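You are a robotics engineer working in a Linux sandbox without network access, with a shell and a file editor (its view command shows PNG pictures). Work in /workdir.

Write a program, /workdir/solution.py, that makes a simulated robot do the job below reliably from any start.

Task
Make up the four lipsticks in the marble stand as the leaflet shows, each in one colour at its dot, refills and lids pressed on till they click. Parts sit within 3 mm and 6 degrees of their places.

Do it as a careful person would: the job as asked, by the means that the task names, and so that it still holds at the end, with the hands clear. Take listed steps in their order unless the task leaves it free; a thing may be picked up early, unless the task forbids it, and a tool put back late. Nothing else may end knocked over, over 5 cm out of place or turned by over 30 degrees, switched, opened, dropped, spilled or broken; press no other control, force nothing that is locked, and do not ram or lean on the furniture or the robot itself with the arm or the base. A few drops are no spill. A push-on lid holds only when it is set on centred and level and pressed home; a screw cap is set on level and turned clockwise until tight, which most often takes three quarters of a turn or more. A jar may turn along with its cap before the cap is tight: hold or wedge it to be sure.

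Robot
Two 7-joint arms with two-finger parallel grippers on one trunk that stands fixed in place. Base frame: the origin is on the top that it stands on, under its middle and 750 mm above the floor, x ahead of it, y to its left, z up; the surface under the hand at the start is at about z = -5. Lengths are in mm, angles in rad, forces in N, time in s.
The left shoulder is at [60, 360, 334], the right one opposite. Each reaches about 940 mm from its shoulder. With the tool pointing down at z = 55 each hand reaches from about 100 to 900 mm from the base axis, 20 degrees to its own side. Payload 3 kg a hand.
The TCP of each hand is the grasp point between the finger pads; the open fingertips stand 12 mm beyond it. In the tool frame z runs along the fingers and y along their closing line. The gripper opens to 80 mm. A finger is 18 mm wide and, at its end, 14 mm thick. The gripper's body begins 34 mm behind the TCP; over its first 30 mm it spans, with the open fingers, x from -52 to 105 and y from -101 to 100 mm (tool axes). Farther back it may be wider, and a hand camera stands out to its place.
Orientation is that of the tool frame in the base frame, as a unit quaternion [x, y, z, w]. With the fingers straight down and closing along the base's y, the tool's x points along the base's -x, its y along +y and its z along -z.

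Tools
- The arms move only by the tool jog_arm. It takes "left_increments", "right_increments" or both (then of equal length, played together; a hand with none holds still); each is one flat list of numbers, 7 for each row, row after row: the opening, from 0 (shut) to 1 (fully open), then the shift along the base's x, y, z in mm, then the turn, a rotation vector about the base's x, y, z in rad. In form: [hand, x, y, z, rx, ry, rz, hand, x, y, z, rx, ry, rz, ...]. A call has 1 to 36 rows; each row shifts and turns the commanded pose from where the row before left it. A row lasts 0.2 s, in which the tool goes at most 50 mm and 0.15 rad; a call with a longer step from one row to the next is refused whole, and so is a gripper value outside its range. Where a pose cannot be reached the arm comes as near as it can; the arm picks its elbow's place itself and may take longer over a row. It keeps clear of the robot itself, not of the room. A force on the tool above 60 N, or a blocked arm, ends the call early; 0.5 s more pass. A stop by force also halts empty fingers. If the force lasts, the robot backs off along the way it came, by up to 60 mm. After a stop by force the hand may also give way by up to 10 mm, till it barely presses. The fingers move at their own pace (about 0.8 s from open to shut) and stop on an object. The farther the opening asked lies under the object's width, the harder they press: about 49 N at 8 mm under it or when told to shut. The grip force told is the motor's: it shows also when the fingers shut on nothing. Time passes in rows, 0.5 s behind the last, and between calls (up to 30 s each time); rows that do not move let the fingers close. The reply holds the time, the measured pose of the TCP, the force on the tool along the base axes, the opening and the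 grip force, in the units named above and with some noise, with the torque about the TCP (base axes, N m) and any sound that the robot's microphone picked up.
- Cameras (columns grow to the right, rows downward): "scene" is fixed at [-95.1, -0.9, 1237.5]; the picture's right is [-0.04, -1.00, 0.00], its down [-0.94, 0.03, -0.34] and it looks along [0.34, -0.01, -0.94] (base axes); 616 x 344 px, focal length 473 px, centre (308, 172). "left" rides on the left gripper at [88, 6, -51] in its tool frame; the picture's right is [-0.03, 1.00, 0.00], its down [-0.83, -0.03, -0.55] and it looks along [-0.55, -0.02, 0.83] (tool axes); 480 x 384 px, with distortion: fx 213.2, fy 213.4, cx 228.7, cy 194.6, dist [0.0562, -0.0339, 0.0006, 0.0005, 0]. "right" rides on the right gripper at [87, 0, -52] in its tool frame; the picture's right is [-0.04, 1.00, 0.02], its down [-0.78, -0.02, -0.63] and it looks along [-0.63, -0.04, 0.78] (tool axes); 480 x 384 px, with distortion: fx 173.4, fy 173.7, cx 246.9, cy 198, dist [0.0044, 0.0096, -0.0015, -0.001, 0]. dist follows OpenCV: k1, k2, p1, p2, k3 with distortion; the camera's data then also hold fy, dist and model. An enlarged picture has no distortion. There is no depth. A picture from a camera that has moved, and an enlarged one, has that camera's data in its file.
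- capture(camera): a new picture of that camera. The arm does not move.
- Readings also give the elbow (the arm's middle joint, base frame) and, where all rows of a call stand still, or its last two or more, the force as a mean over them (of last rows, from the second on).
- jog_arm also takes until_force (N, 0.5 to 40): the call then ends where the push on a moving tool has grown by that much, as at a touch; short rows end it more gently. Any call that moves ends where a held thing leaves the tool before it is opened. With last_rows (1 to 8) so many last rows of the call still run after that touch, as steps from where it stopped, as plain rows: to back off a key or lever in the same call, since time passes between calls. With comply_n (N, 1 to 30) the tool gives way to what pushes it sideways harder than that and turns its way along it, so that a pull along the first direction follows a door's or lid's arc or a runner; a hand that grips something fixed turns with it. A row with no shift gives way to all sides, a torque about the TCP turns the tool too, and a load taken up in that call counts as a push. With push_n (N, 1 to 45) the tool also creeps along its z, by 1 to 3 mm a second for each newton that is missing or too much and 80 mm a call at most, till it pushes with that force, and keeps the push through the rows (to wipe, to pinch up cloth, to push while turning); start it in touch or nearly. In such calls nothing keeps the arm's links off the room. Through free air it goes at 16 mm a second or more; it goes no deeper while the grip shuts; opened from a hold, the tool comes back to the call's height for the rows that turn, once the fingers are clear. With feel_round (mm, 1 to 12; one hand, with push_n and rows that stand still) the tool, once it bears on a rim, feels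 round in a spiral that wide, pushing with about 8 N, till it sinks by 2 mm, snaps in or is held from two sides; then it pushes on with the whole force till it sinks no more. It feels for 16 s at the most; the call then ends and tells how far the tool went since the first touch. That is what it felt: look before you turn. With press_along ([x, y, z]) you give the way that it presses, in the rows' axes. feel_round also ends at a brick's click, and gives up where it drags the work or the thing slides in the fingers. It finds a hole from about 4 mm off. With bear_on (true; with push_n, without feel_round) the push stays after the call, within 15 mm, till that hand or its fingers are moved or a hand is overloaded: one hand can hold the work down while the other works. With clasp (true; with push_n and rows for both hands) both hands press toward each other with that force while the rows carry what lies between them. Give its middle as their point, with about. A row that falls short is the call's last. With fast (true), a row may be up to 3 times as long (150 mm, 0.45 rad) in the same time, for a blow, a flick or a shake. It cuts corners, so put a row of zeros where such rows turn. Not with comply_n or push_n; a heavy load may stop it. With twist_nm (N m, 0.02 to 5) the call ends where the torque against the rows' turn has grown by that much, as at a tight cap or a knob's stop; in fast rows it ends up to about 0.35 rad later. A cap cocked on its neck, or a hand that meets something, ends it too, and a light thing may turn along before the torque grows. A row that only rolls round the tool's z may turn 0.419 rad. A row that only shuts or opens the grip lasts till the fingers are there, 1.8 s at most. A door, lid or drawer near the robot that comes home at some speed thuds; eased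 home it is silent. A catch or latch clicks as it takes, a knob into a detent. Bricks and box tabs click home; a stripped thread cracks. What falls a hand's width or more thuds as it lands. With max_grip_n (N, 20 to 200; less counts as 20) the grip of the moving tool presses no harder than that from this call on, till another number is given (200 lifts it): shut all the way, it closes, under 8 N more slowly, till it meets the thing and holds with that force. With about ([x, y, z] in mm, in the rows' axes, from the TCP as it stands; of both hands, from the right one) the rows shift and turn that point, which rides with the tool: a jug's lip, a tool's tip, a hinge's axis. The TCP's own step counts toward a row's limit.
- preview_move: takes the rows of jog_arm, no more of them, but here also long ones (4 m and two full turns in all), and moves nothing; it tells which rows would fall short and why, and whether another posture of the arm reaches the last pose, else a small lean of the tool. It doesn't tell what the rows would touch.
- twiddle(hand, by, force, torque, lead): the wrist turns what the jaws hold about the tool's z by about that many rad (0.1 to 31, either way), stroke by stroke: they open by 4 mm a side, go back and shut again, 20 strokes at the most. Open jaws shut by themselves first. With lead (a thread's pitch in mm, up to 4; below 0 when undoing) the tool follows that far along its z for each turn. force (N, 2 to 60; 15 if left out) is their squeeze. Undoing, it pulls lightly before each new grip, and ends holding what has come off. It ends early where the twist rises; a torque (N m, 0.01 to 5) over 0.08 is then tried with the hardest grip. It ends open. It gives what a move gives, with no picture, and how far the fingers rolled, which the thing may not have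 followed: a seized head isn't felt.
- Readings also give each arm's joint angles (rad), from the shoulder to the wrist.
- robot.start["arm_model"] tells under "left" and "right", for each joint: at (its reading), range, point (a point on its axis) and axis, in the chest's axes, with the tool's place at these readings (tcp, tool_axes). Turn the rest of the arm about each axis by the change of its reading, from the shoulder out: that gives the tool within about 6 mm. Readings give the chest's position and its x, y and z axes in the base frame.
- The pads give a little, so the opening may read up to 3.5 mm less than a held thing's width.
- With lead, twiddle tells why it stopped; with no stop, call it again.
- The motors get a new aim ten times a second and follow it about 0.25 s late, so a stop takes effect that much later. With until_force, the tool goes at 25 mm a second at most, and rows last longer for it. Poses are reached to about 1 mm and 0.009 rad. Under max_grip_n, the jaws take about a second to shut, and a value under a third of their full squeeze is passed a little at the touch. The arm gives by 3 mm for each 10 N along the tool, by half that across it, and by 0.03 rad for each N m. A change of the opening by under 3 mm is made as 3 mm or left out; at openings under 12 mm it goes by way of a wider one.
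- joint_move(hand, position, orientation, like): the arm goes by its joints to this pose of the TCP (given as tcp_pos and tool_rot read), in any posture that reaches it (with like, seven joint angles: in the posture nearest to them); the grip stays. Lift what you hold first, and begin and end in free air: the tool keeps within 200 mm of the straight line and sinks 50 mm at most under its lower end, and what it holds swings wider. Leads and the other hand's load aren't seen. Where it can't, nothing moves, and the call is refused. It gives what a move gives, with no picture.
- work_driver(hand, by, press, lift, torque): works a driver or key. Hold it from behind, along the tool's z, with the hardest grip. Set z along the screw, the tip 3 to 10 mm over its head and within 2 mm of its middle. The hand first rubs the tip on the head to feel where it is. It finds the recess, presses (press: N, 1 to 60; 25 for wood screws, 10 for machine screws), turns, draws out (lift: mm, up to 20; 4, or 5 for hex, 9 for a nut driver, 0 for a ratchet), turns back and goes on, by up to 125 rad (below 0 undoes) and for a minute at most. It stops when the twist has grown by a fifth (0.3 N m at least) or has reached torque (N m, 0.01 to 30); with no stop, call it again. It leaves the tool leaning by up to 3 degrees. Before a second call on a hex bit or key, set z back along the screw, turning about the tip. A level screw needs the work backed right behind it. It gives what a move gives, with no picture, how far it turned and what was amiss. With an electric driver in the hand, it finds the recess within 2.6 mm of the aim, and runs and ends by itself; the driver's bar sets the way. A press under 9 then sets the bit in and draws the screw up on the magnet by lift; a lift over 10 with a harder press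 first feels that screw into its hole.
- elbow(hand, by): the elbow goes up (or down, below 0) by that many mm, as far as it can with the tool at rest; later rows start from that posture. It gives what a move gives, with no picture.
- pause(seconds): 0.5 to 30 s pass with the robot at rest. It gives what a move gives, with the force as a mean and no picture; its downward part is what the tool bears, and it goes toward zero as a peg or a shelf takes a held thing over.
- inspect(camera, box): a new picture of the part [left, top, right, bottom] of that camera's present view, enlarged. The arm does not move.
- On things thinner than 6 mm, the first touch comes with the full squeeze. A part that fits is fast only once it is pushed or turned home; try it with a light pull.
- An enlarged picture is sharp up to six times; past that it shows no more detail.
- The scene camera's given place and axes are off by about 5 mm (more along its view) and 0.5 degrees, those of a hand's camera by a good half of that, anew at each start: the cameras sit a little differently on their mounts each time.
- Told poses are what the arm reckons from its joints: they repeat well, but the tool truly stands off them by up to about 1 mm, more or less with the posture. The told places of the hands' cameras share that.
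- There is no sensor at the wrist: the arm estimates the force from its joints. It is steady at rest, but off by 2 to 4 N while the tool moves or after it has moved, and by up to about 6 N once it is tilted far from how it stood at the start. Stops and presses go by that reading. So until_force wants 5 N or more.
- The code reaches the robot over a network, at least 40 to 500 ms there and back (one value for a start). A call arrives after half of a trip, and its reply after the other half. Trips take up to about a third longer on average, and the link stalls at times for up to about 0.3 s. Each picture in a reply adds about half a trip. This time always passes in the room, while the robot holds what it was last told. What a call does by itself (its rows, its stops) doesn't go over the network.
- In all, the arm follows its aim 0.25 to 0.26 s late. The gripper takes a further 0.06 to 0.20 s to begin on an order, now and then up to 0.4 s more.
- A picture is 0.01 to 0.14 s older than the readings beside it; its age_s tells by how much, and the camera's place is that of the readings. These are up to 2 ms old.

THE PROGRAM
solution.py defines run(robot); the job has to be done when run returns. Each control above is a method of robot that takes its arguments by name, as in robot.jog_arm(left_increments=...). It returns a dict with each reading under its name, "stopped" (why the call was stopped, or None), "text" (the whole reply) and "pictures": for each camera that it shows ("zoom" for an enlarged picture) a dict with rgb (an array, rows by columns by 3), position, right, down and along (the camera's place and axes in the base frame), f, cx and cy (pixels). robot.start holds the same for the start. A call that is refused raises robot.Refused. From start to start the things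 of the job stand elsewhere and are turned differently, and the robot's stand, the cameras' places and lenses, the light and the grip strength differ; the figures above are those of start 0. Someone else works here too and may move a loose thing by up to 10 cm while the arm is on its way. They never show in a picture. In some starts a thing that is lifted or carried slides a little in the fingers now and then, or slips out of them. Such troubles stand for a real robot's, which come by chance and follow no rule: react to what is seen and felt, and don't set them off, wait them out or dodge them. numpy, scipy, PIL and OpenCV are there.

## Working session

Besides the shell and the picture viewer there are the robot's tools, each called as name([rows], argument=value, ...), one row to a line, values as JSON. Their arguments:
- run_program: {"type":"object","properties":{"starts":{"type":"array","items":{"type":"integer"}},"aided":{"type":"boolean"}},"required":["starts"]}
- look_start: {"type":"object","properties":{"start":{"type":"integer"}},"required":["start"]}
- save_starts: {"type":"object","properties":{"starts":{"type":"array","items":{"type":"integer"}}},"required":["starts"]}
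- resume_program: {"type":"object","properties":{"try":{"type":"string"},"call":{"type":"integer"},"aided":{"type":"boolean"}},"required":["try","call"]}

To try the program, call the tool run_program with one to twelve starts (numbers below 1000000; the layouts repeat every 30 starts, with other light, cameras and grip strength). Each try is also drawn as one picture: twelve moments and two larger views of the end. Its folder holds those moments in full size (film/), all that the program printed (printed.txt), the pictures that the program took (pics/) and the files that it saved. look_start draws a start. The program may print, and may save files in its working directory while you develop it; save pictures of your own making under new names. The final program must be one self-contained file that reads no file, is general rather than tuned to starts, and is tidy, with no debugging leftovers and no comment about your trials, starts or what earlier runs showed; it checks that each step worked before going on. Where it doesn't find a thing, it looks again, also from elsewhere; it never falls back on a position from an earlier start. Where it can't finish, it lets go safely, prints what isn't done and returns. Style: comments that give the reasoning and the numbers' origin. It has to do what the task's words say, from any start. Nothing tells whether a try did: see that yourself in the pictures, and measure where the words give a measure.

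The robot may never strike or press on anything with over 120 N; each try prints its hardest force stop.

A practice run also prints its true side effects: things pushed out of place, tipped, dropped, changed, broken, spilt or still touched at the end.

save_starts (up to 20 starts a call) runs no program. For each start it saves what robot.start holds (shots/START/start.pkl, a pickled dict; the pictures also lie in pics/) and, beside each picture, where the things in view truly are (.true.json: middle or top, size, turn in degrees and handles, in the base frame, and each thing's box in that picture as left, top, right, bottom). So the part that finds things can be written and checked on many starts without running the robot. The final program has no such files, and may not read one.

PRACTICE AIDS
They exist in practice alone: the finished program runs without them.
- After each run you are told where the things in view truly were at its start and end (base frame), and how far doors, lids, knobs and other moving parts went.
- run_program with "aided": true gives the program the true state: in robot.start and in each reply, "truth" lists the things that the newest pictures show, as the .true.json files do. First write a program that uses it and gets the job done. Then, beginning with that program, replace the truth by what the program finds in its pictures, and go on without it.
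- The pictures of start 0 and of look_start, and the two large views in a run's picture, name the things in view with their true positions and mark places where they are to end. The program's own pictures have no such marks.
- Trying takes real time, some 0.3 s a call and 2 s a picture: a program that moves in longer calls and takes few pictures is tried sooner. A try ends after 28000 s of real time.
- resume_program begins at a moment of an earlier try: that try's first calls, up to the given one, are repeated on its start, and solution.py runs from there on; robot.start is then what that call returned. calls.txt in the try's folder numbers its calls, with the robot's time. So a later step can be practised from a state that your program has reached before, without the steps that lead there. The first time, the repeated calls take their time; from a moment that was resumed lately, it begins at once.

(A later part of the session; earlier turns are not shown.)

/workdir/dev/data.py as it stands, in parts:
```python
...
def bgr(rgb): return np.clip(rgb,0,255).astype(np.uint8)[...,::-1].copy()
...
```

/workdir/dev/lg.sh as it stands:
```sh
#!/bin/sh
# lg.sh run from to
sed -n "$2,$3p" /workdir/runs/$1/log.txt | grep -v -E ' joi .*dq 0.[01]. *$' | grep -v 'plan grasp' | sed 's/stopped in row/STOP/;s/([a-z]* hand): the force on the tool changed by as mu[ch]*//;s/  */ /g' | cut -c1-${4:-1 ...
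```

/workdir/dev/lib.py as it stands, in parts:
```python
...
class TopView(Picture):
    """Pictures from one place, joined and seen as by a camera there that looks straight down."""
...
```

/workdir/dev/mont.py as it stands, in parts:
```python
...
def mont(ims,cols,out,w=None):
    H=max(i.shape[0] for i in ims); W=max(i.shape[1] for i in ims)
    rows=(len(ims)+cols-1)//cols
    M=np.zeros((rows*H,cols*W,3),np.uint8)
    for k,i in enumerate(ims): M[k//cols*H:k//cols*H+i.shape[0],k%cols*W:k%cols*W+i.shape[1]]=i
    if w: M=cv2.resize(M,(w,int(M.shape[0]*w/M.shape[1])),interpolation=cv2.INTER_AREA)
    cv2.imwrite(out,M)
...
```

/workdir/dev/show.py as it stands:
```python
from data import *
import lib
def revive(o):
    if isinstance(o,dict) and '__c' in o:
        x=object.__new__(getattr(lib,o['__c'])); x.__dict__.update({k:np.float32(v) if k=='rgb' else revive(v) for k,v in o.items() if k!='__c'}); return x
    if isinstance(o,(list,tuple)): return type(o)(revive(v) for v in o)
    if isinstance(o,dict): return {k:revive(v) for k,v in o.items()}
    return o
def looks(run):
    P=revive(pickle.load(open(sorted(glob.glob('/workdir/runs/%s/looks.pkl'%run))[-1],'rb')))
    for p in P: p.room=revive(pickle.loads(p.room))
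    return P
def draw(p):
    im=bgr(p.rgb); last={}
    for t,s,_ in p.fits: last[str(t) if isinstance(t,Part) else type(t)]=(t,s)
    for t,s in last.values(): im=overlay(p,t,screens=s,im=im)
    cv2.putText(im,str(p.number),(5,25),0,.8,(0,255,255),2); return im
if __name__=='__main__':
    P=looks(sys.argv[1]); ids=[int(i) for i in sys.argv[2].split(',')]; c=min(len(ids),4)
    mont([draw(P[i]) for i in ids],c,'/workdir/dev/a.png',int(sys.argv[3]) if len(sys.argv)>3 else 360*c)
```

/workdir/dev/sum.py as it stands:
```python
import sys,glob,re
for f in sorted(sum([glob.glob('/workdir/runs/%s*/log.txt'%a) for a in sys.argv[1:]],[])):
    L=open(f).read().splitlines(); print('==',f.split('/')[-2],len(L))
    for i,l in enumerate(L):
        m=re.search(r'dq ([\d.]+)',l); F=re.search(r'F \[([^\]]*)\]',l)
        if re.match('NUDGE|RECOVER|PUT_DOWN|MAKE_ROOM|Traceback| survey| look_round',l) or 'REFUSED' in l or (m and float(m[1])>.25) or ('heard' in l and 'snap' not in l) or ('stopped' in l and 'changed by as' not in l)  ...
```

run_program(starts=[11,12,13,15,16,17])

```text
start 11: the program ran to its end; ended at 670 s after 416 calls; force stops 0; side effects: none; picture: runs/028_start11/film.png
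truly, at the start (base frame, mm): lipstick stand middle [310.0, 36.0, 7.0], turned -85.0 degrees; lipstick case middle [237.0, 274.0, 13.0], turned -86.0 degrees; lipstick case middle [285.0, -190.0, 13.0], turned 27.0 degrees; lipstick case middle [380.0, 160.0, 13.0], turned -57.0 degrees; lipstick case middle [214.0, -135.0, 13.0], turned -5.0 degrees; lipstick refill middle [475.0, 1.0, 29.0], turned 140.0 degrees; lipstick lid middle [309.0, -327.0, 7.0], turned -150.0 degrees; lipstick refill middle [416.0, -41.0, 4.0], turned -12.0 degrees; lipstick lid middle [390.0, -178.0, 7.0], turned -158.0 degrees; lipstick refill middle [445.0, 174.0, 4.0], turned -105.0 degrees; lipstick lid middle [460.0, 125.0, 7.0], turned 95.0 degrees; lipstick refill middle [474.0, -46.0, 29.0], turned -180.0 degrees; lipstick lid middle [577.0, 270.0, 7.0], turned 113.0 degrees; leaflet middle [627.0, -42.0, 131.0], turned -100.0 degrees; refill rack middle [474.0, -22.0, 5.0], turned -91.0 degrees
truly, at the end (base frame, mm): lipstick stand middle [311.0, 37.0, 7.0], turned -85.0 degrees; lipstick case middle [316.0, 61.0, 21.0], turned 60.0 degrees; lipstick case middle [320.0, 13.0, 21.0], turned -102.0 degrees; lipstick case middle [325.0, -34.0, 21.0], turned 84.0 degrees; lipstick refill middle [312.0, 108.0, 50.0], turned -40.0 degrees; lipstick lid middle [312.0, 108.0, 61.0], turned 46.0 degrees; lipstick lid middle [316.0, 61.0, 61.0], turned 24.0 degrees; lipstick refill middle [320.0, 13.0, 50.0], turned 57.0 degrees; lipstick lid middle [320.0, 13.0, 61.0], turned 180.0 degrees; lipstick refill middle [325.0, -34.0, 50.0], turned 180.0 degrees; lipstick lid middle [325.0, -34.0, 61.0], turned -61.0 degrees
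Setback: the orange case is not where it was.
All four lipsticks are made up.

start 12: the program ran to its end; ended at 934 s after 545 calls; force stops 0; side effects: none; picture: runs/028_start12/film.png
truly, at the start (base frame, mm): lipstick stand middle [326.0, -101.0, 5.0], turned -106.0 degrees; lipstick case middle [457.0, 106.0, 11.0], turned 137.0 degrees; lipstick case middle [373.0, 40.0, 11.0], turned 148.0 degrees; lipstick case middle [429.0, 44.0, 11.0], turned -26.0 degrees; lipstick case middle [471.0, 183.0, 11.0], turned 45.0 degrees; lipstick refill middle [419.0, -25.0, 2.0], turned -108.0 degrees; lipstick lid middle [482.0, -376.0, 5.0], turned 162.0 degrees; lipstick refill middle [414.0, -134.0, 2.0], turned 100.0 degrees; lipstick lid middle [404.0, -204.0, 5.0], turned -93.0 degrees; lipstick refill middle [479.0, 41.0, 2.0], turned 155.0 degrees; lipstick lid middle [103.0, -146.0, 5.0], turned 32.0 degrees; lipstick refill middle [447.0, -117.0, 2.0], turned -97.0 degrees; lipstick lid middle [283.0, -258.0, 5.0], turned -98.0 degrees; leaflet middle [626.0, -95.0, 136.0], turned -93.0 degrees; refill rack middle [480.0, -86.0, 3.0], turned -93.0 degrees
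truly, at the end (base frame, mm): lipstick stand middle [326.0, -103.0, 5.0], turned -106.0 degrees; lipstick case middle [353.0, -35.0, 19.0], turned -57.0 degrees; lipstick case middle [341.0, -82.0, 19.0], turned -167.0 degrees; lipstick case middle [314.0, -174.0, 19.0], turned -127.0 degrees; lipstick lid middle [353.0, -35.0, 59.0], turned 128.0 degrees; lipstick lid middle [341.0, -82.0, 59.0], turned -162.0 degrees; lipstick refill middle [327.0, -127.0, 48.0], turned -87.0 degrees; lipstick lid middle [327.0, -127.0, 59.0], turned 164.0 degrees; lipstick refill middle [314.0, -174.0, 48.0], turned -74.0 degrees; lipstick lid middle [314.0, -174.0, 59.0], turned 171.0 degrees
Setback: the purple case is not where it was.
Setback: the pink lid has slipped out of the right hand.
All four lipsticks are made up.

start 13: the program ran to its end; ended at 734 s after 448 calls; force stops 0; side effects: none; picture: runs/028_start13/film.png
truly, at the start (base frame, mm): lipstick stand middle [329.0, 47.0, 9.0], turned -75.0 degrees; lipstick case middle [203.0, 214.0, 14.0], turned 95.0 degrees; lipstick case middle [285.0, 190.0, 14.0], turned 123.0 degrees; lipstick case middle [124.0, -39.0, 14.0], turned 138.0 degrees; lipstick case middle [261.0, -19.0, 14.0], turned -178.0 degrees; lipstick refill middle [438.0, 101.0, 30.0], turned 142.0 degrees; lipstick lid middle [374.0, -269.0, 8.0], turned 155.0 degrees; lipstick refill middle [414.0, -107.0, 5.0], turned 63.0 degrees; lipstick lid middle [153.0, -193.0, 8.0], turned 82.0 degrees; lipstick refill middle [443.0, 148.0, 30.0], turned 163.0 degrees; lipstick lid middle [350.0, 392.0, 8.0], turned 66.0 degrees; lipstick refill middle [433.0, 53.0, 30.0], turned 170.0 degrees; lipstick lid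 middle [296.0, -140.0, 8.0], turned 35.0 degrees; leaflet middle [588.0, 34.0, 127.0], turned -94.0 degrees; refill rack middle [435.0, 77.0, 7.0], turned -96.0 degrees
truly, at the end (base frame, mm): lipstick stand middle [328.0, 46.0, 9.0], turned -75.0 degrees; lipstick case middle [317.0, 117.0, 22.0], turned 6.0 degrees; lipstick case middle [329.0, 71.0, 22.0], turned -56.0 degrees; lipstick case middle [342.0, 25.0, 22.0], turned 93.0 degrees; lipstick case middle [354.0, -20.0, 22.0], turned -119.0 degrees; lipstick refill middle [317.0, 117.0, 51.0], turned -37.0 degrees; lipstick lid middle [317.0, 117.0, 62.0], turned 45.0 degrees; lipstick refill middle [329.0, 71.0, 51.0], turned 103.0 degrees; lipstick lid middle [329.0, 71.0, 62.0], turned -118.0 degrees; lipstick refill middle [342.0, 25.0, 51.0], turned -16.0 degrees; lipstick lid middle [342.0, 25.0, 62.0], turned 45.0 degrees; lipstick refill middle [354.0, -20.0, 51.0], turned -56.0 degrees; lipstick lid middle [354.0, -20.0, 62.0], turned 30.0 degrees
Setback: the orange lid has slipped out of the left hand.
Setback: the right arm was held up on its way.
All four lipsticks are made up.

start 15: the program ran to its end; ended at 3239 s after 1732 calls; force stops 0; side effects: none; picture: runs/028_start15/film.png
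truly, at the start (base frame, mm): lipstick stand middle [287.0, 33.0, 5.0], turned 113.0 degrees; lipstick case middle [406.0, 194.0, 12.0], turned -50.0 degrees; lipstick case middle [367.0, 257.0, 12.0], turned -38.0 degrees; lipstick case middle [219.0, 322.0, 12.0], turned -137.0 degrees; lipstick case middle [167.0, -175.0, 12.0], turned 107.0 degrees; lipstick refill middle [414.0, 42.0, 29.0], turned -137.0 degrees; lipstick lid middle [295.0, -316.0, 5.0], turned -103.0 degrees; lipstick refill middle [473.0, -108.0, 2.0], turned 40.0 degrees; lipstick lid middle [460.0, -187.0, 5.0], turned 96.0 degrees; lipstick refill middle [480.0, 211.0, 2.0], turned -19.0 degrees; lipstick lid middle [349.0, -169.0, 5.0], turned 44.0 degrees; lipstick refill middle [424.0, -9.0, 29.0], turned -154.0 degrees; lipstick lid middle [402.0, 310.0, 5.0], turned 52.0 degrees; leaflet middle [618.0, 30.0, 119.0], turned -94.0 degrees; refill rack middle [419.0, 16.0, 3.0], turned -79.0 degrees; small petal ring middle [928.0, -258.0, 13.0], turned 127.0 degrees
truly, at the end (base frame, mm): lipstick stand middle [263.0, 38.0, 5.0], turned 101.0 degrees; lipstick case middle [271.0, -41.0, 20.0], turned -57.0 degrees; lipstick case middle [561.0, -319.0, 5.0], turned -92.0 degrees; lipstick case middle [250.0, 63.0, 20.0], turned 107.0 degrees; lipstick refill middle [271.0, -41.0, 52.0], turned -103.0 degrees; lipstick lid middle [271.0, -41.0, 64.0], turned 127.0 degrees; lipstick lid middle [517.0, -318.0, 5.0], turned -92.0 degrees; lipstick refill middle [250.0, 63.0, 52.0], turned 155.0 degrees; lipstick lid middle [250.0, 63.0, 64.0], turned 44.0 degrees; lipstick lid middle [239.0, 114.0, 64.0], turned 154.0 degrees
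Setback: the red refill has shifted in the left hand.
Setback: the pink lid has slipped out of the left hand.
Setback: the orange lid does not sit in its place.
Setback: the right arm was held up on its way.
Setback: the orange lid is not where it was.
Setback: the stand has been moved.
Setback: the red lid did not go in.
Setback: the red lid has shifted in the right hand.
Setback: the orange lid is not where it was.
Setback: the stand has been moved.
Setback: the orange refill does not sit in its place.
Setback: the left arm finds no clear way.
Setback: the right arm finds no clear way.
Setback: the right arm finds no clear way.
Setback: the right arm finds no clear way.
Not in place: orange refill, orange lid.

start 16: the program ran to its end; ended at 757 s after 429 calls; force stops 0; side effects: none; picture: runs/028_start16/film.png
truly, at the start (base frame, mm): lipstick stand middle [361.0, 59.0, 4.0], turned -90.0 degrees; lipstick case middle [187.0, 124.0, 10.0], turned -56.0 degrees; lipstick case middle [471.0, 401.0, 10.0], turned -26.0 degrees; lipstick case middle [280.0, 27.0, 10.0], turned -170.0 degrees; lipstick case middle [285.0, 130.0, 10.0], turned -35.0 degrees; lipstick refill middle [487.0, 90.0, 26.0], turned -173.0 degrees; lipstick lid middle [296.0, -161.0, 4.0], turned 54.0 degrees; lipstick refill middle [445.0, -68.0, 1.0], turned 176.0 degrees; lipstick lid middle [342.0, 334.0, 4.0], turned -63.0 degrees; lipstick refill middle [421.0, 114.0, 1.0], turned 23.0 degrees; lipstick lid middle [257.0, -87.0, 4.0], turned -97.0 degrees; lipstick refill middle [484.0, 41.0, 26.0], turned 38.0 degrees; lipstick lid middle [132.0, -53.0, 4.0], turned -48.0 degrees; leaflet middle [618.0, 18.0, 122.0], turned -96.0 degrees; refill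 rack middle [486.0, 65.0, 2.0], turned -94.0 degrees
truly, at the end (base frame, mm): lipstick stand middle [362.0, 63.0, 4.0], turned -90.0 degrees; lipstick case middle [369.0, 88.0, 18.0], turned -40.0 degrees; lipstick case middle [370.0, 38.0, 18.0], turned 6.0 degrees; lipstick case middle [369.0, -10.0, 18.0], turned -94.0 degrees; lipstick refill middle [369.0, 136.0, 48.0], turned -148.0 degrees; lipstick lid middle [369.0, 136.0, 59.0], turned 45.0 degrees; lipstick refill middle [369.0, 88.0, 48.0], turned 90.0 degrees; lipstick lid middle [369.0, 88.0, 59.0], turned 120.0 degrees; lipstick refill middle [370.0, 38.0, 48.0], turned 136.0 degrees; lipstick lid middle [370.0, 38.0, 59.0], turned 150.0 degrees; lipstick refill middle [369.0, -10.0, 48.0], turned 91.0 degrees; lipstick lid middle [369.0, -10.0, 59.0], turned 169.0 degrees
All four lipsticks are made up.

start 17: the program ran to its end; ended at 1050 s after 515 calls; force stops 0; side effects: none; picture: runs/028_start17/film.png
truly, at the start (base frame, mm): lipstick stand middle [370.0, 26.0, 11.0], turned -100.0 degrees; lipstick case middle [291.0, 205.0, 17.0], turned -48.0 degrees; lipstick case middle [399.0, 170.0, 17.0], turned 18.0 degrees; lipstick case middle [257.0, -149.0, 17.0], turned -17.0 degrees; lipstick case middle [524.0, 328.0, 17.0], turned 85.0 degrees; lipstick refill middle [435.0, 42.0, 8.0], turned 107.0 degrees; lipstick lid middle [326.0, -231.0, 11.0], turned 149.0 degrees; lipstick refill middle [439.0, -143.0, 8.0], turned -127.0 degrees; lipstick lid middle [278.0, -71.0, 11.0], turned 88.0 degrees; lipstick refill middle [458.0, 88.0, 8.0], turned -117.0 degrees; lipstick lid middle [450.0, 180.0, 11.0], turned 12.0 degrees; lipstick refill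 middle [425.0, -63.0, 8.0], turned -114.0 degrees; lipstick lid middle [166.0, -202.0, 11.0], turned -130.0 degrees; leaflet middle [624.0, -27.0, 132.0], turned -100.0 degrees; refill rack middle [480.0, -1.0, 9.0], turned 80.0 degrees
truly, at the end (base frame, mm): lipstick stand middle [371.0, 26.0, 11.0], turned -100.0 degrees; lipstick case middle [391.0, 96.0, 25.0], turned 149.0 degrees; lipstick case middle [383.0, 49.0, 25.0], turned -11.0 degrees; lipstick case middle [374.0, 0.0, 25.0], turned 43.0 degrees; lipstick case middle [365.0, -48.0, 25.0], turned -80.0 degrees; lipstick refill middle [391.0, 96.0, 55.0], turned 108.0 degrees; lipstick lid middle [391.0, 96.0, 66.0], turned 29.0 degrees; lipstick refill middle [383.0, 49.0, 55.0], turned 105.0 degrees; lipstick lid middle [383.0, 49.0, 66.0], turned -148.0 degrees; lipstick refill middle [374.0, 0.0, 55.0], turned -64.0 degrees; lipstick lid middle [374.0, 0.0, 66.0], turned 61.0 degrees; lipstick refill middle [365.0, -48.0, 55.0], turned -90.0 degrees; lipstick lid middle [365.0, -48.0, 66.0], turned 63.0 degrees
All four lipsticks are made up.
```

```bash
cd /workdir/dev && python3 sum.py 028 | cut -c1-170; grep -E 'STUCK|nudge' t24.out
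```

```text
== 028_start11 663
40  look_round (170, -120)
127  look_round [ 284.3 -190.8   12.9]
132 RECOVER the orange case is not where it was
228    #149 244s joi r [449.2 -90.4 180.9] F [ 0.5 -0.4 -3.5] o 11.8  dq 0.30 
== 028_start12 822
74  look_round (170, -120)
79  look_round (170, 120)
88  look_round (400, 0)
167  look_round [472.8 184.   10.2]
172 RECOVER the purple case is not where it was
341 PUT_DOWN right
421 PUT_DOWN left
525    #349 607s joi r [ 316.1 -131.5  129.3] F [-1.6  1.1  0.1] o 21.7  dq 0.26 
588 PUT_DOWN left
676    #435 REFUSED joint_move was refused: it found no way there; nothing moved
680    #439 REFUSED joint_move was refused: it found no way there; nothing moved
682    #441 765s jog r [411.3 121.  345.1] F [-0.3  2.   2.2] o 0.0  stopped in row 5 (right hand): the held thing left the tool; the comma heard: thud
684 RECOVER the pink lid has slipped out of the right hand
685  survey
== 028_start13 745
15    #25 30s joi l [330.6  52.5 131.1] F [-0.3 -0.8 -1.6] o 80.0  dq 1.15 
40  look_round (170, 120)
263 PUT_DOWN left
584 PUT_DOWN left
608    #359 599s jog r [ 400.1 -322.9  620. ] F [-0.2  0.3  1. ] o 35.5  stopped in row 1 (left hand): the held thing left the tool; the comman
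611 RECOVER the orange lid has slipped out of the left hand
612  survey
724    #435 710s joi r [ 478.3 -100.   663.9] F [0.4 0.4 1.6] o 31.1  dq 0.84 stopped (right hand): the arm was blocked; the commanded pose is now t
725 RECOVER the right arm was held up on its way
== 028_start15 2539
216 PUT_DOWN right
331    #194 362s jog r [249.4 103.3  56.3] F [ 0.2 -0.8  2.6] o 18.5  stopped in row 5 (right hand): it sank and bears again, or is held fro
392 RECOVER the red refill has shifted in the left hand
433 PUT_DOWN left
547    #299 542s joi l [ 348.4 -141.6   85.9] F [-0.8 -1.1  0.6] o 0.0  dq 1.82 stopped (left hand): the held thing left the tool; the commanded pose 
549 RECOVER the pink lid has slipped out of the left hand
551  survey
679 RECOVER the orange lid does not sit in its place
680  survey
685  look_round (170, 120)
691  look_round (20, 150)
700  look_round (170, -120)
706  look_round (20, -150)
711    #426 778s joi r [  95.5 -391.   791.6] F [-1.6  0.2  1.1] o 33.3  dq 0.45 
712    #427 781s joi r [-140.3 -282.5  766. ] F [0.9 0.2 3.6] o 33.3  dq 1.63 
713    #428 REFUSED joint_move was refused: it found no way there; nothing moved
717    #432 REFUSED joint_move was refused: it found no way there; nothing moved
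720    #435 791s jog r [-184.1  -68.7  680.3] F [-1.1 -0.2  1.8] o 33.3   right hand out of reach, approached as far as the arm can: row 4 (row 4: the arm would meet the 
721 RECOVER the right arm was held up on its way
722  survey
733  look_round (170, 120)
740  look_round (20, 150)
747  look_round (170, -120)
757  look_round (20, -150)
768  look_round (400, 0)
792  look_round [235.4 -63.9   4. ]
797 RECOVER the orange lid is not where it was
798  survey
803  look_round (170, 120)
810  look_round (20, 150)
819  look_round (170, -120)
826  look_round (20, -150)
831    #522 982s joi l [ 302.6 -166.3  362.5] F [-1.5  0.1  0.1] o 37.8  dq 0.30 
837  look_round (400, 0)
897 RECOVER the stand has been moved
962    #601 1125s jog r [310.3 -40.3 107. ] F [-1.4  1.1  1.8] o 23.8  stopped in row 5 (right hand): it sank and bears again, or is held fro
964 RECOVER the red lid did not go in
971 RECOVER the red lid has shifted in the right hand
972 PUT_DOWN right
1026  look_round [300.6 -72.9  17.1]
1031 RECOVER the orange lid is not where it was
1048 PUT_DOWN left
1153 RECOVER the stand has been moved
1192 RECOVER the orange refill does not sit in its place
1193  survey
1198  look_round (170, 120)
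1204  look_round (20, 150)
1214    #716 1340s joi l [-121.9  138.   527.4] F [-0.5  0.2  2.1] o 33.3  dq 0.50 
1219  look_round (170, -120)
1234  look_round (20, -150)
1247  look_round (400, 0)
1258  look_round (400, 250)
1267  look_round (260, 420)
1272  look_round (400, -250)
1281  look_round (260, -400)
1286  look_round (580, 400)
1295  look_round (580, -330)
1303  survey
1308  look_round (170, 120)
1314  look_round (20, 150)
1322  look_round (170, -120)
1330  look_round (20, -150)
1338  look_round (400, 0)
1347  look_round (400, 250)
1353  look_round (260, 420)
1358  look_round (400, -250)
1368  look_round (260, -400)
1373  look_round (580, 400)
1381  look_round (580, -330)
1389  survey
1394  look_round (170, 120)
1400  look_round (20, 150)
1404 RECOVER the left arm finds no clear way
1405  survey
1408  look_round (170, 120)
1415  look_round (20, 150)
1421    #877 REFUSED joint_move was refused: it found no way there; nothing moved
1433  look_round (170, -120)
1451  look_round (20, -150)
1460  look_round (400, 0)
1467  look_round (400, 250)
1472  look_round (260, 420)
1477  look_round (400, -250)
1484  look_round (260, -400)
1489  look_round (580, 400)
1497  look_round (580, -330)
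1505  survey
1510  look_round (170, 120)
1516  look_round (20, 150)
1532  look_round (170, -120)
1550  look_round (20, -150)
1553    #978 1822s joi l [281.8 -42.7 249.9] F [ 0.6  0.3 -0.1] o 33.3  dq 0.32 
1559  look_round (400, 0)
1569  look_round (400, 250)
1574  look_round (260, 420)
1584  look_round (400, -250)
1593  look_round (260, -400)
1598  look_round (580, 400)
1606  look_round (580, -330)
1614  survey
1619  look_round (170, 120)
1625  look_round (20, 150)
1633  look_round (170, -120)
1640  look_round (20, -150)
1650  look_round (400, 0)
1659  look_round (400, 250)
1664  look_round (260, 420)
1669  look_round (400, -250)
1680  look_round (260, -400)
1685  look_round (580, 400)
1689    #1071 2000s joi l [578.8 461.2 332.1] F [-0.5 -0.9 -0.8] o 33.3  dq 0.27 
1693  look_round (580, -330)
1701  survey
1706  look_round (170, 120)
1712  look_round (20, 150)
1728  look_round (170, -120)
1750  look_round (20, -150)
1754 RECOVER the right arm finds no clear way
1755  survey
1758  look_round (170, 120)
1764  look_round (20, 150)
1773  look_round (170, -120)
1779  look_round (20, -150)
1792  look_round (400, 0)
1802  look_round (400, 250)
1810  look_round (260, 420)
1815  look_round (400, -250)
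1824  look_round (260, -400)
1829  look_round (580, 400)
1837  look_round (580, -330)
1845  survey
1850  look_round (170, 120)
1857  look_round (20, 150)
1867  look_round (170, -120)
1876  look_round (20, -150)
1880 RECOVER the right arm finds no clear way
1881  survey
1884  look_round (170, 120)
1890  look_round (20, 150)
1899    #1249 2337s joi l [ 24.6 214.8 663.1] F [-0.9 -0.3  1.3] o 33.3  dq 0.60 
1906  look_round (170, -120)
1923  look_round (20, -150)
1938  look_round (400, 0)
1947  look_round (400, 250)
1955  look_round (260, 420)
1960  look_round (400, -250)
1971  look_round (260, -400)
1976  look_round (580, 400)
1984  look_round (580, -330)
1992  survey
1997  look_round (170, 120)
2003  look_round (20, 150)
2012    #1338 REFUSED joint_move was refused: it found no way there; nothing moved
2022  look_round (170, -120)
2032    #1355 REFUSED joint_move was refused: it found no way there; nothing moved
2033    #1356 2530s jog l [-154.8   65.1  869.7] F [-0.3  1.   0.5] o 33.3   left hand out of reach, approached as far as the arm can: row 2 (row 2: the arm would meet th
2045  look_round (20, -150)
2053  look_round (400, 0)
2060  look_round (400, 250)
2069  look_round (260, 420)
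2078  look_round (400, -250)
2085  look_round (260, -400)
2090  look_round (580, 400)
2097  look_round (580, -330)
2105  survey
2110  look_round (170, 120)
2116  look_round (20, 150)
2131  look_round (170, -120)
2137    #1436 2662s joi l [-254.1  216.5  563.2] F [ 1.  -0.1  1.9] o 33.3  dq 0.44 
2152  look_round (20, -150)
2156 RECOVER the right arm finds no clear way
2157  survey
2160  look_round (170, 120)
2166  look_round (20, 150)
2175  look_round (170, -120)
2185  look_round (20, -150)
2193    #1486 REFUSED joint_move was refused: it found no way there; nothing moved
2201  look_round (400, 0)
2211  look_round (400, 250)
2220  look_round (260, 420)
2225  look_round (400, -250)
2234  look_round (260, -400)
2239  look_round (580, 400)
2247  look_round (580, -330)
2255  survey
2260  look_round (170, 120)
2266  look_round (20, 150)
2275  look_round (170, -120)
2281  look_round (20, -150)
2291  look_round (400, 0)
2299  look_round (400, 250)
2308  look_round (260, 420)
2313  look_round (400, -250)
2324  look_round (260, -400)
2330  look_round (580, 400)
2339  look_round (580, -330)
2347  survey
2352  look_round (170, 120)
2358  look_round (20, 150)
2367  look_round (170, -120)
2374  look_round (20, -150)
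2385  look_round (400, 0)
2394  look_round (400, 250)
2399  look_round (260, 420)
2404  look_round (400, -250)
2413  look_round (260, -400)
2421  look_round (580, 400)
2429  look_round (580, -330)
2437  survey
2442  look_round (170, 120)
2448  look_round (20, 150)
2456  look_round (170, -120)
2466  look_round (20, -150)
2472  look_round (400, 0)
2479  look_round (400, 250)
2484  look_round (260, 420)
2498  look_round (400, -250)
2510  look_round (260, -400)
2515  look_round (580, 400)
2523  look_round (580, -330)
2531 PUT_DOWN right
== 028_start16 711
15    #25 34s joi l [359.6  68.8 123.9] F [ 0.2  0.3 -0.5] o 79.9  dq 0.27 
559    #331 REFUSED joint_move was refused: it found no way there; nothing moved
563    #335 REFUSED joint_move was refused: it found no way there; nothing moved
628 PUT_DOWN left
== 028_start17 837
222 PUT_DOWN left
460 PUT_DOWN left
583    #338 698s joi r [374.1  -0.6 195.4] F [0.2 1.4 0.7] o 22.1  dq 0.27 
628 PUT_DOWN left
773 PUT_DOWN left
[ 183. -470.    6.] [ 1. -0.  0.] STUCK 240s
[79. 38.  6.] [-0.4  0.9  0. ] STUCK 67s
[  33. -548.    6.] [-0.7 -0.7  0. ] STUCK 22s
[96. 18.  6.] [ 0.2 -1.   0. ] nudge [  0. 124.   0.] grasp right cost 6.1 w 22.2 o 36.2 z [-0.05  0.2  -0.98] x [ 0.22 -0.95 -0.21] 56s
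[ 94. -35.   6.] [ 0.9 -0.4  0. ] nudge [80. 95.  0.] grasp right cost 1.2 w 22.2 o 36.2 z [-0.19  0.09 -0.98] x [-0.89  0.41  0.21] 35s
[ 73. 473.   6.] [-0.8 -0.7  0. ] STUCK 85s
[  82. -250.    6.] [1.  0.1 0. ] STUCK 94s
[  69. -520.    6.] [0.1 1.  0. ] STUCK 20s
```

```bash
cd /workdir/dev && sed -i "s/| survey| look_round'/| survey| look_round \\\\['/" sum.py; ./lg.sh 028_start15 545 680 150 | grep -v 'sup 0.[0-3].*rot.*[0-9][0-9]\.' | awk 'NR<10 || NR>52'
```

```text
 plan handover left -> ok 0.9s
 #298 540s jog r [ 400.1 -323.8 619.9] F [-0.5 -1.1 0.3] o 38.1 
 #299 542s joi l [ 348.4 -141.6 85.9] F [-0.8 -1.1 0.6] o 0.0 dq 1.82 stopped (left hand): the held thing left the tool; the commanded pose 
 #300 544s jog l [ 348.3 -141.3 85.8] F [-1. -1. 0.6] o 40.0 
RECOVER the pink lid has slipped out of the left hand
 #301 545s jog l [ 349.2 -140.8 111.7] F [ 0.2 1. -0.4] o 40.0 
 survey
 note_parts 
 orange lid [ 459 -188 4] [-0.1 1. 0. ]; red lid [ 293 -317 4] [-0.2 -1. 0. ]; pink lid [ 318 -136 4] [0.9 0.5 0. ]; purple lid [402 310 4] [0.6 0.8 0
 note_parts 
 
 fit pic66 orange lid sup 0.95 d [0.7 0.2 0.1] rot [-0.2 -0. 0. ]
 #359 639s jog r [ 463.3 -223.6 46.7] F [-3.1 0.4 0.4] o 38.6 
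 #360 642s jog r [ 461.3 -205.9 7.5] F [-1.8 0.1 0.6] o 38.6 
 #361 643s jog r [ 461.2 -206. 7.5] F [-1.8 0.1 0.7] o 23.5 
 #362 644s jog r [ 461.2 -206. 7.5] F [-1.9 0. 0.9] o 23.5 
 #363 646s jog r [ 460.7 -206.3 28.1] F [-1.2 0.6 0.2] o 23.5 
 #364 648s jog r [ 461.3 -205.9 83.4] F [-1.6 1. -0.6] o 23.2 
HAND_OVER right
 plan handover right -> ok 1.5s
 #365 650s jog l [400. 324.3 620.5] F [ 0.5 0.1 -0.1] o 38.1 
 fit pic67 orange lid sup 0.98 d [ 0. 0.2 -0.7] rot [-0. -0. -0.]
 #370 659s jog l [486.6 -22.6 169.5] F [-0.4 0.8 -0.3] o 38.1 
 #371 662s jog l [468.2 -56.4 151.4] F [0. 0.3 1.6] o 38.1 
 #372 664s jog l [468.1 -55.9 150.9] F [-1.6 0.7 0.8] o 23.8 
 #373 665s jog l [468.1 -55.9 150.9] F [-1.8 1. 0.9] o 23.8 
 #374 666s jog r [451. -86.2 136.8] F [-1.6 1.5 -0.5] o 33.3 
 #375 667s jog r [ 435.9 -113.2 161.8] F [-2.6 1.6 -0.8] o 33.3 
INSERT left
 see_seat left
 fit pic68 orange lid sup 0.95 d [-0.1 0.4 -0.6] rot [-0. 0.1 0. ]
 fit pic68 Stand sup 0.76 d [-0.7 0.5 -0.2] rot [0. 0. 0.1]
 fit pic68 orange refill sup 0.57 d [0.4 0.4 0. ] rot [0. 0. 0.]
 #381 678s jog l [288.8 6.9 135.6] F [ 0.3 -0.3 1.3] o 23.8 
 #382 680s jog l [288.9 7.2 128.5] F [ 0. -0.5 1.4] o 23.8 
 #383 685s jog l [289.6 6.1 83.4] F [0.5 0.9 1.5] o 23.8 STOP 21 
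PRESS left 
 #384 687s jog l [289.3 6.5 83.1] F [-0.3 0.1 6.8] o 23.8 
 #385 688s jog l [289.7 6.5 83. ] F [-0.4 0. 12.2] o 23.8 
 #386 690s jog l [289.8 6.3 82.8] F [-0.7 0.2 16.8] o 23.8 
 #387 691s jog l [290.2 5.6 82.9] F [-1.7 1.7 22.4] o 23.8 
 #388 693s jog l [290.3 5.2 82.8] F [-2.1 2.7 25.3] o 23.8 
 #389 694s jog l [289.6 5.6 79.6] F [-4.1 0.8 25.1] o 23.8 heard: snap
 #390 696s jog l [288.9 6.4 79.8] F [-1. -2.2 4.4] o 23.8 
 #391 697s jog l [288.9 7.3 79.7] F [ 0.1 -0.7 2.2] o 33.9 
 #392 699s jog l [288.6 7.8 139.2] F [ 0.7 -0.1 -0.4] o 33.9 
 check_home left ('lid', 1)
 fit pic69 Stand sup 0.76 d [ 0.1 0.2 -0.2] rot [ 0. 0. -0.1]
 fit pic69 orange lid sup 0.01 d [-0.1 0. 0. ] rot [0. 0. 0.]
 plan view [289. 7.1 63.9] (110, 150) [0.5 0. 5.8 2.1] -> left cost 0.2 w 0.0 o 33.9 z [-0. -0. -1.] x [-0.9 -0.5 0. ] 0.0s
 fit pic70 Stand sup 0.80 d [ 0.6 -0.3 0. ] rot [-0. -0. 0.]
 fit pic70 orange lid sup 0.04 d [-0. 0.2 0.2] rot [ 0.1 0. -0. ]
 plan view [289.6 6.8 63.9] (110, 150) [3.4 3.7 4.7 1.3] -> left cost 0.2 w 0.0 o 33.9 z [-0. -0. -1.] x [ 1. 0.3 -0. ] 0.0s
 fit pic71 Stand sup 0.81 d [-0.4 0.5 0. ] rot [ 0. 0. -0.]
 fit pic71 orange lid sup 0.02 d [ 0. 0.1 -0.3] rot [ 0. -0. 0.]
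RECOVER the orange lid does not sit in its place
 survey
```

```bash
cd /workdir/dev && ./lg.sh 028_start15 36 40 520; ./lg.sh 028_start15 604 640 200 | head -22; python3 - <<'EOF'
from show import *
P=looks('028_start15')
ims=[draw(P[i]) for i in (65,66,67,68,69,70)]
for i in (10,11,12,13,14,15): 
    pass
sc=[p for p in P[:12] if p.cam=='scene']; v=TopView(sc,np.array([200,-400.]),np.array([560,50.]),5,.8); ims.append(cv2.resize(bgr(v.rgb),ims[0].shape[1::-1])); ims.append(draw(P[15]))
mont(ims,4,'a.png',1700)
pickle.dump(P[:72],open('P15.pkl','wb'))
EOF
```

```text
 #42 65s jog r [295.4 39.1 103.7] F [-0.1 1.1 -0.6] o 40.0 
 note_parts 
 orange lid [ 459 -188 4] [-0.1 1. 0. ]; red lid [ 293 -317 4] [-0.2 -1. 0. ]; pink lid [ 348 -170 4] [0.7 0.7 0. ]; purple lid [402 310 4] [0.6 0.8 0. ]; orange refill [ 473 -109 1] [-0.8 -0.6 0. ]; red case [408 194 11] [0. 0. 1.]; pink refill [479 210 1] [-0.9 0.3 0. ]; orange case [369 257 11] [0. 0. 1.]; purple refill [424 -10 28] [0. 0. 1.]; purple case [ 166 -176 11] [0. 0. 1.]; red refill [414 42 28] [0. 0. 1.]; pink case [220 323 11] [0. 0. 1.]
 #347 618s jog r [269.2 56. 84.5] F [-1.6 -1.2 10.2] o 23.5 
 #348 619s jog r [269.4 56.2 84.3] F [-2.1 -2.5 15.2] o 23.5 
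 #349 620s jog r [269.5 56.2 84.2] F [-2.6 -3.2 17.1] o 23.5 
 #350 622s jog r [269.2 56. 83.3] F [-1.8 -5.5 22.9] o 23.5 heard: snap
 #351 624s jog r [269.4 55.5 83.5] F [-1.5 -1. 3.1] o 23.5 
 #352 625s jog r [269.4 55.5 83.5] F [-0.8 -0.5 0.3] o 34.4 
 #353 627s jog r [268.9 55.2 142.7] F [-1.1 0.3 -0.1] o 34.4 
 check_home right ('lid', 2)
 fit pic65 Stand sup 0.84 d [-0. 0.1 -0. ] rot [0. 0. 0.]
 fit pic65 pink lid sup 0.74 d [-0.1 0.3 0.1] rot [0.3 0. 0. ]
PICK ('lid', 1)
 #355 629s jog r [269. 55.3 142.6] F [-1.1 0.3 -0.1] o 38.6 
 look_closely right ('lid', 1)
 note_parts 
 
 fit pic66 orange lid sup 0.95 d [0.7 0.2 0.1] rot [-0.2 -0. 0. ]
 #359 639s jog r [ 463.3 -223.6 46.7] F [-3.1 0.4 0.4] o 38.6 
 #360 642s jog r [ 461.3 -205.9 7.5] F [-1.8 0.1 0.6] o 38.6 
 #361 643s jog r [ 461.2 -206. 7.5] F [-1.8 0.1 0.7] o 23.5 
 #362 644s jog r [ 461.2 -206. 7.5] F [-1.9 0. 0.9] o 23.5 
 #363 646s jog r [ 460.7 -206.3 28.1] F [-1.2 0.6 0.2] o 23.5 
 #364 648s jog r [ 461.3 -205.9 83.4] F [-1.6 1. -0.6] o 23.2 
```

View /workdir/dev/a.png

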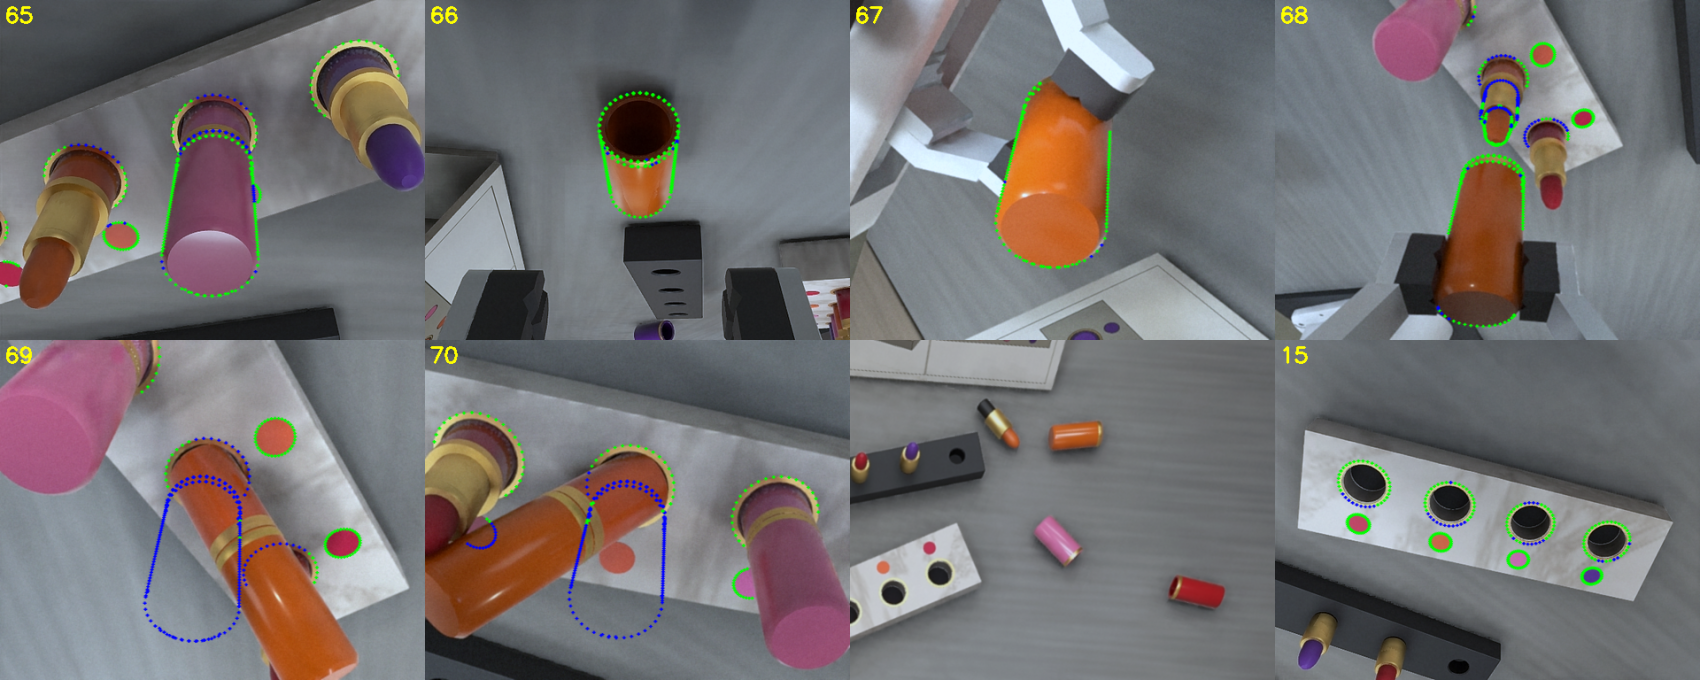

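```bash
cd /workdir; wc -l dev/src/*.py; cat dev/build.sh; cat dev/lg.sh
```

```text
    12 dev/src/00_head.py
   116 dev/src/10_geometry.py
    79 dev/src/20_kinematics.py
   284 dev/src/30_robot.py
   210 dev/src/40_things.py
   124 dev/src/50_fitting.py
   240 dev/src/60_finding.py
   233 dev/src/70_planning.py
   287 dev/src/75_grasps.py
   261 dev/src/80_eyes.py
   262 dev/src/90_job.py
  2108 total
#!/bin/sh
cd /workdir && cat dev/src/*.py > dev/lib.py && cat dev/lib.py $@ > solution.py && python3 -c "import ast;ast.parse(open('solution.py').read())"
#!/bin/sh
# lg.sh run from to
sed -n "$2,$3p" /workdir/runs/$1/log.txt | grep -v -E ' joi .*dq 0.[01]. *$' | grep -v 'plan grasp' | sed 's/stopped in row/STOP/;s/([a-z]* hand): the force on the tool changed by as mu[ch]*//;s/  */ /g' | cut -c1-${4:-150}
```

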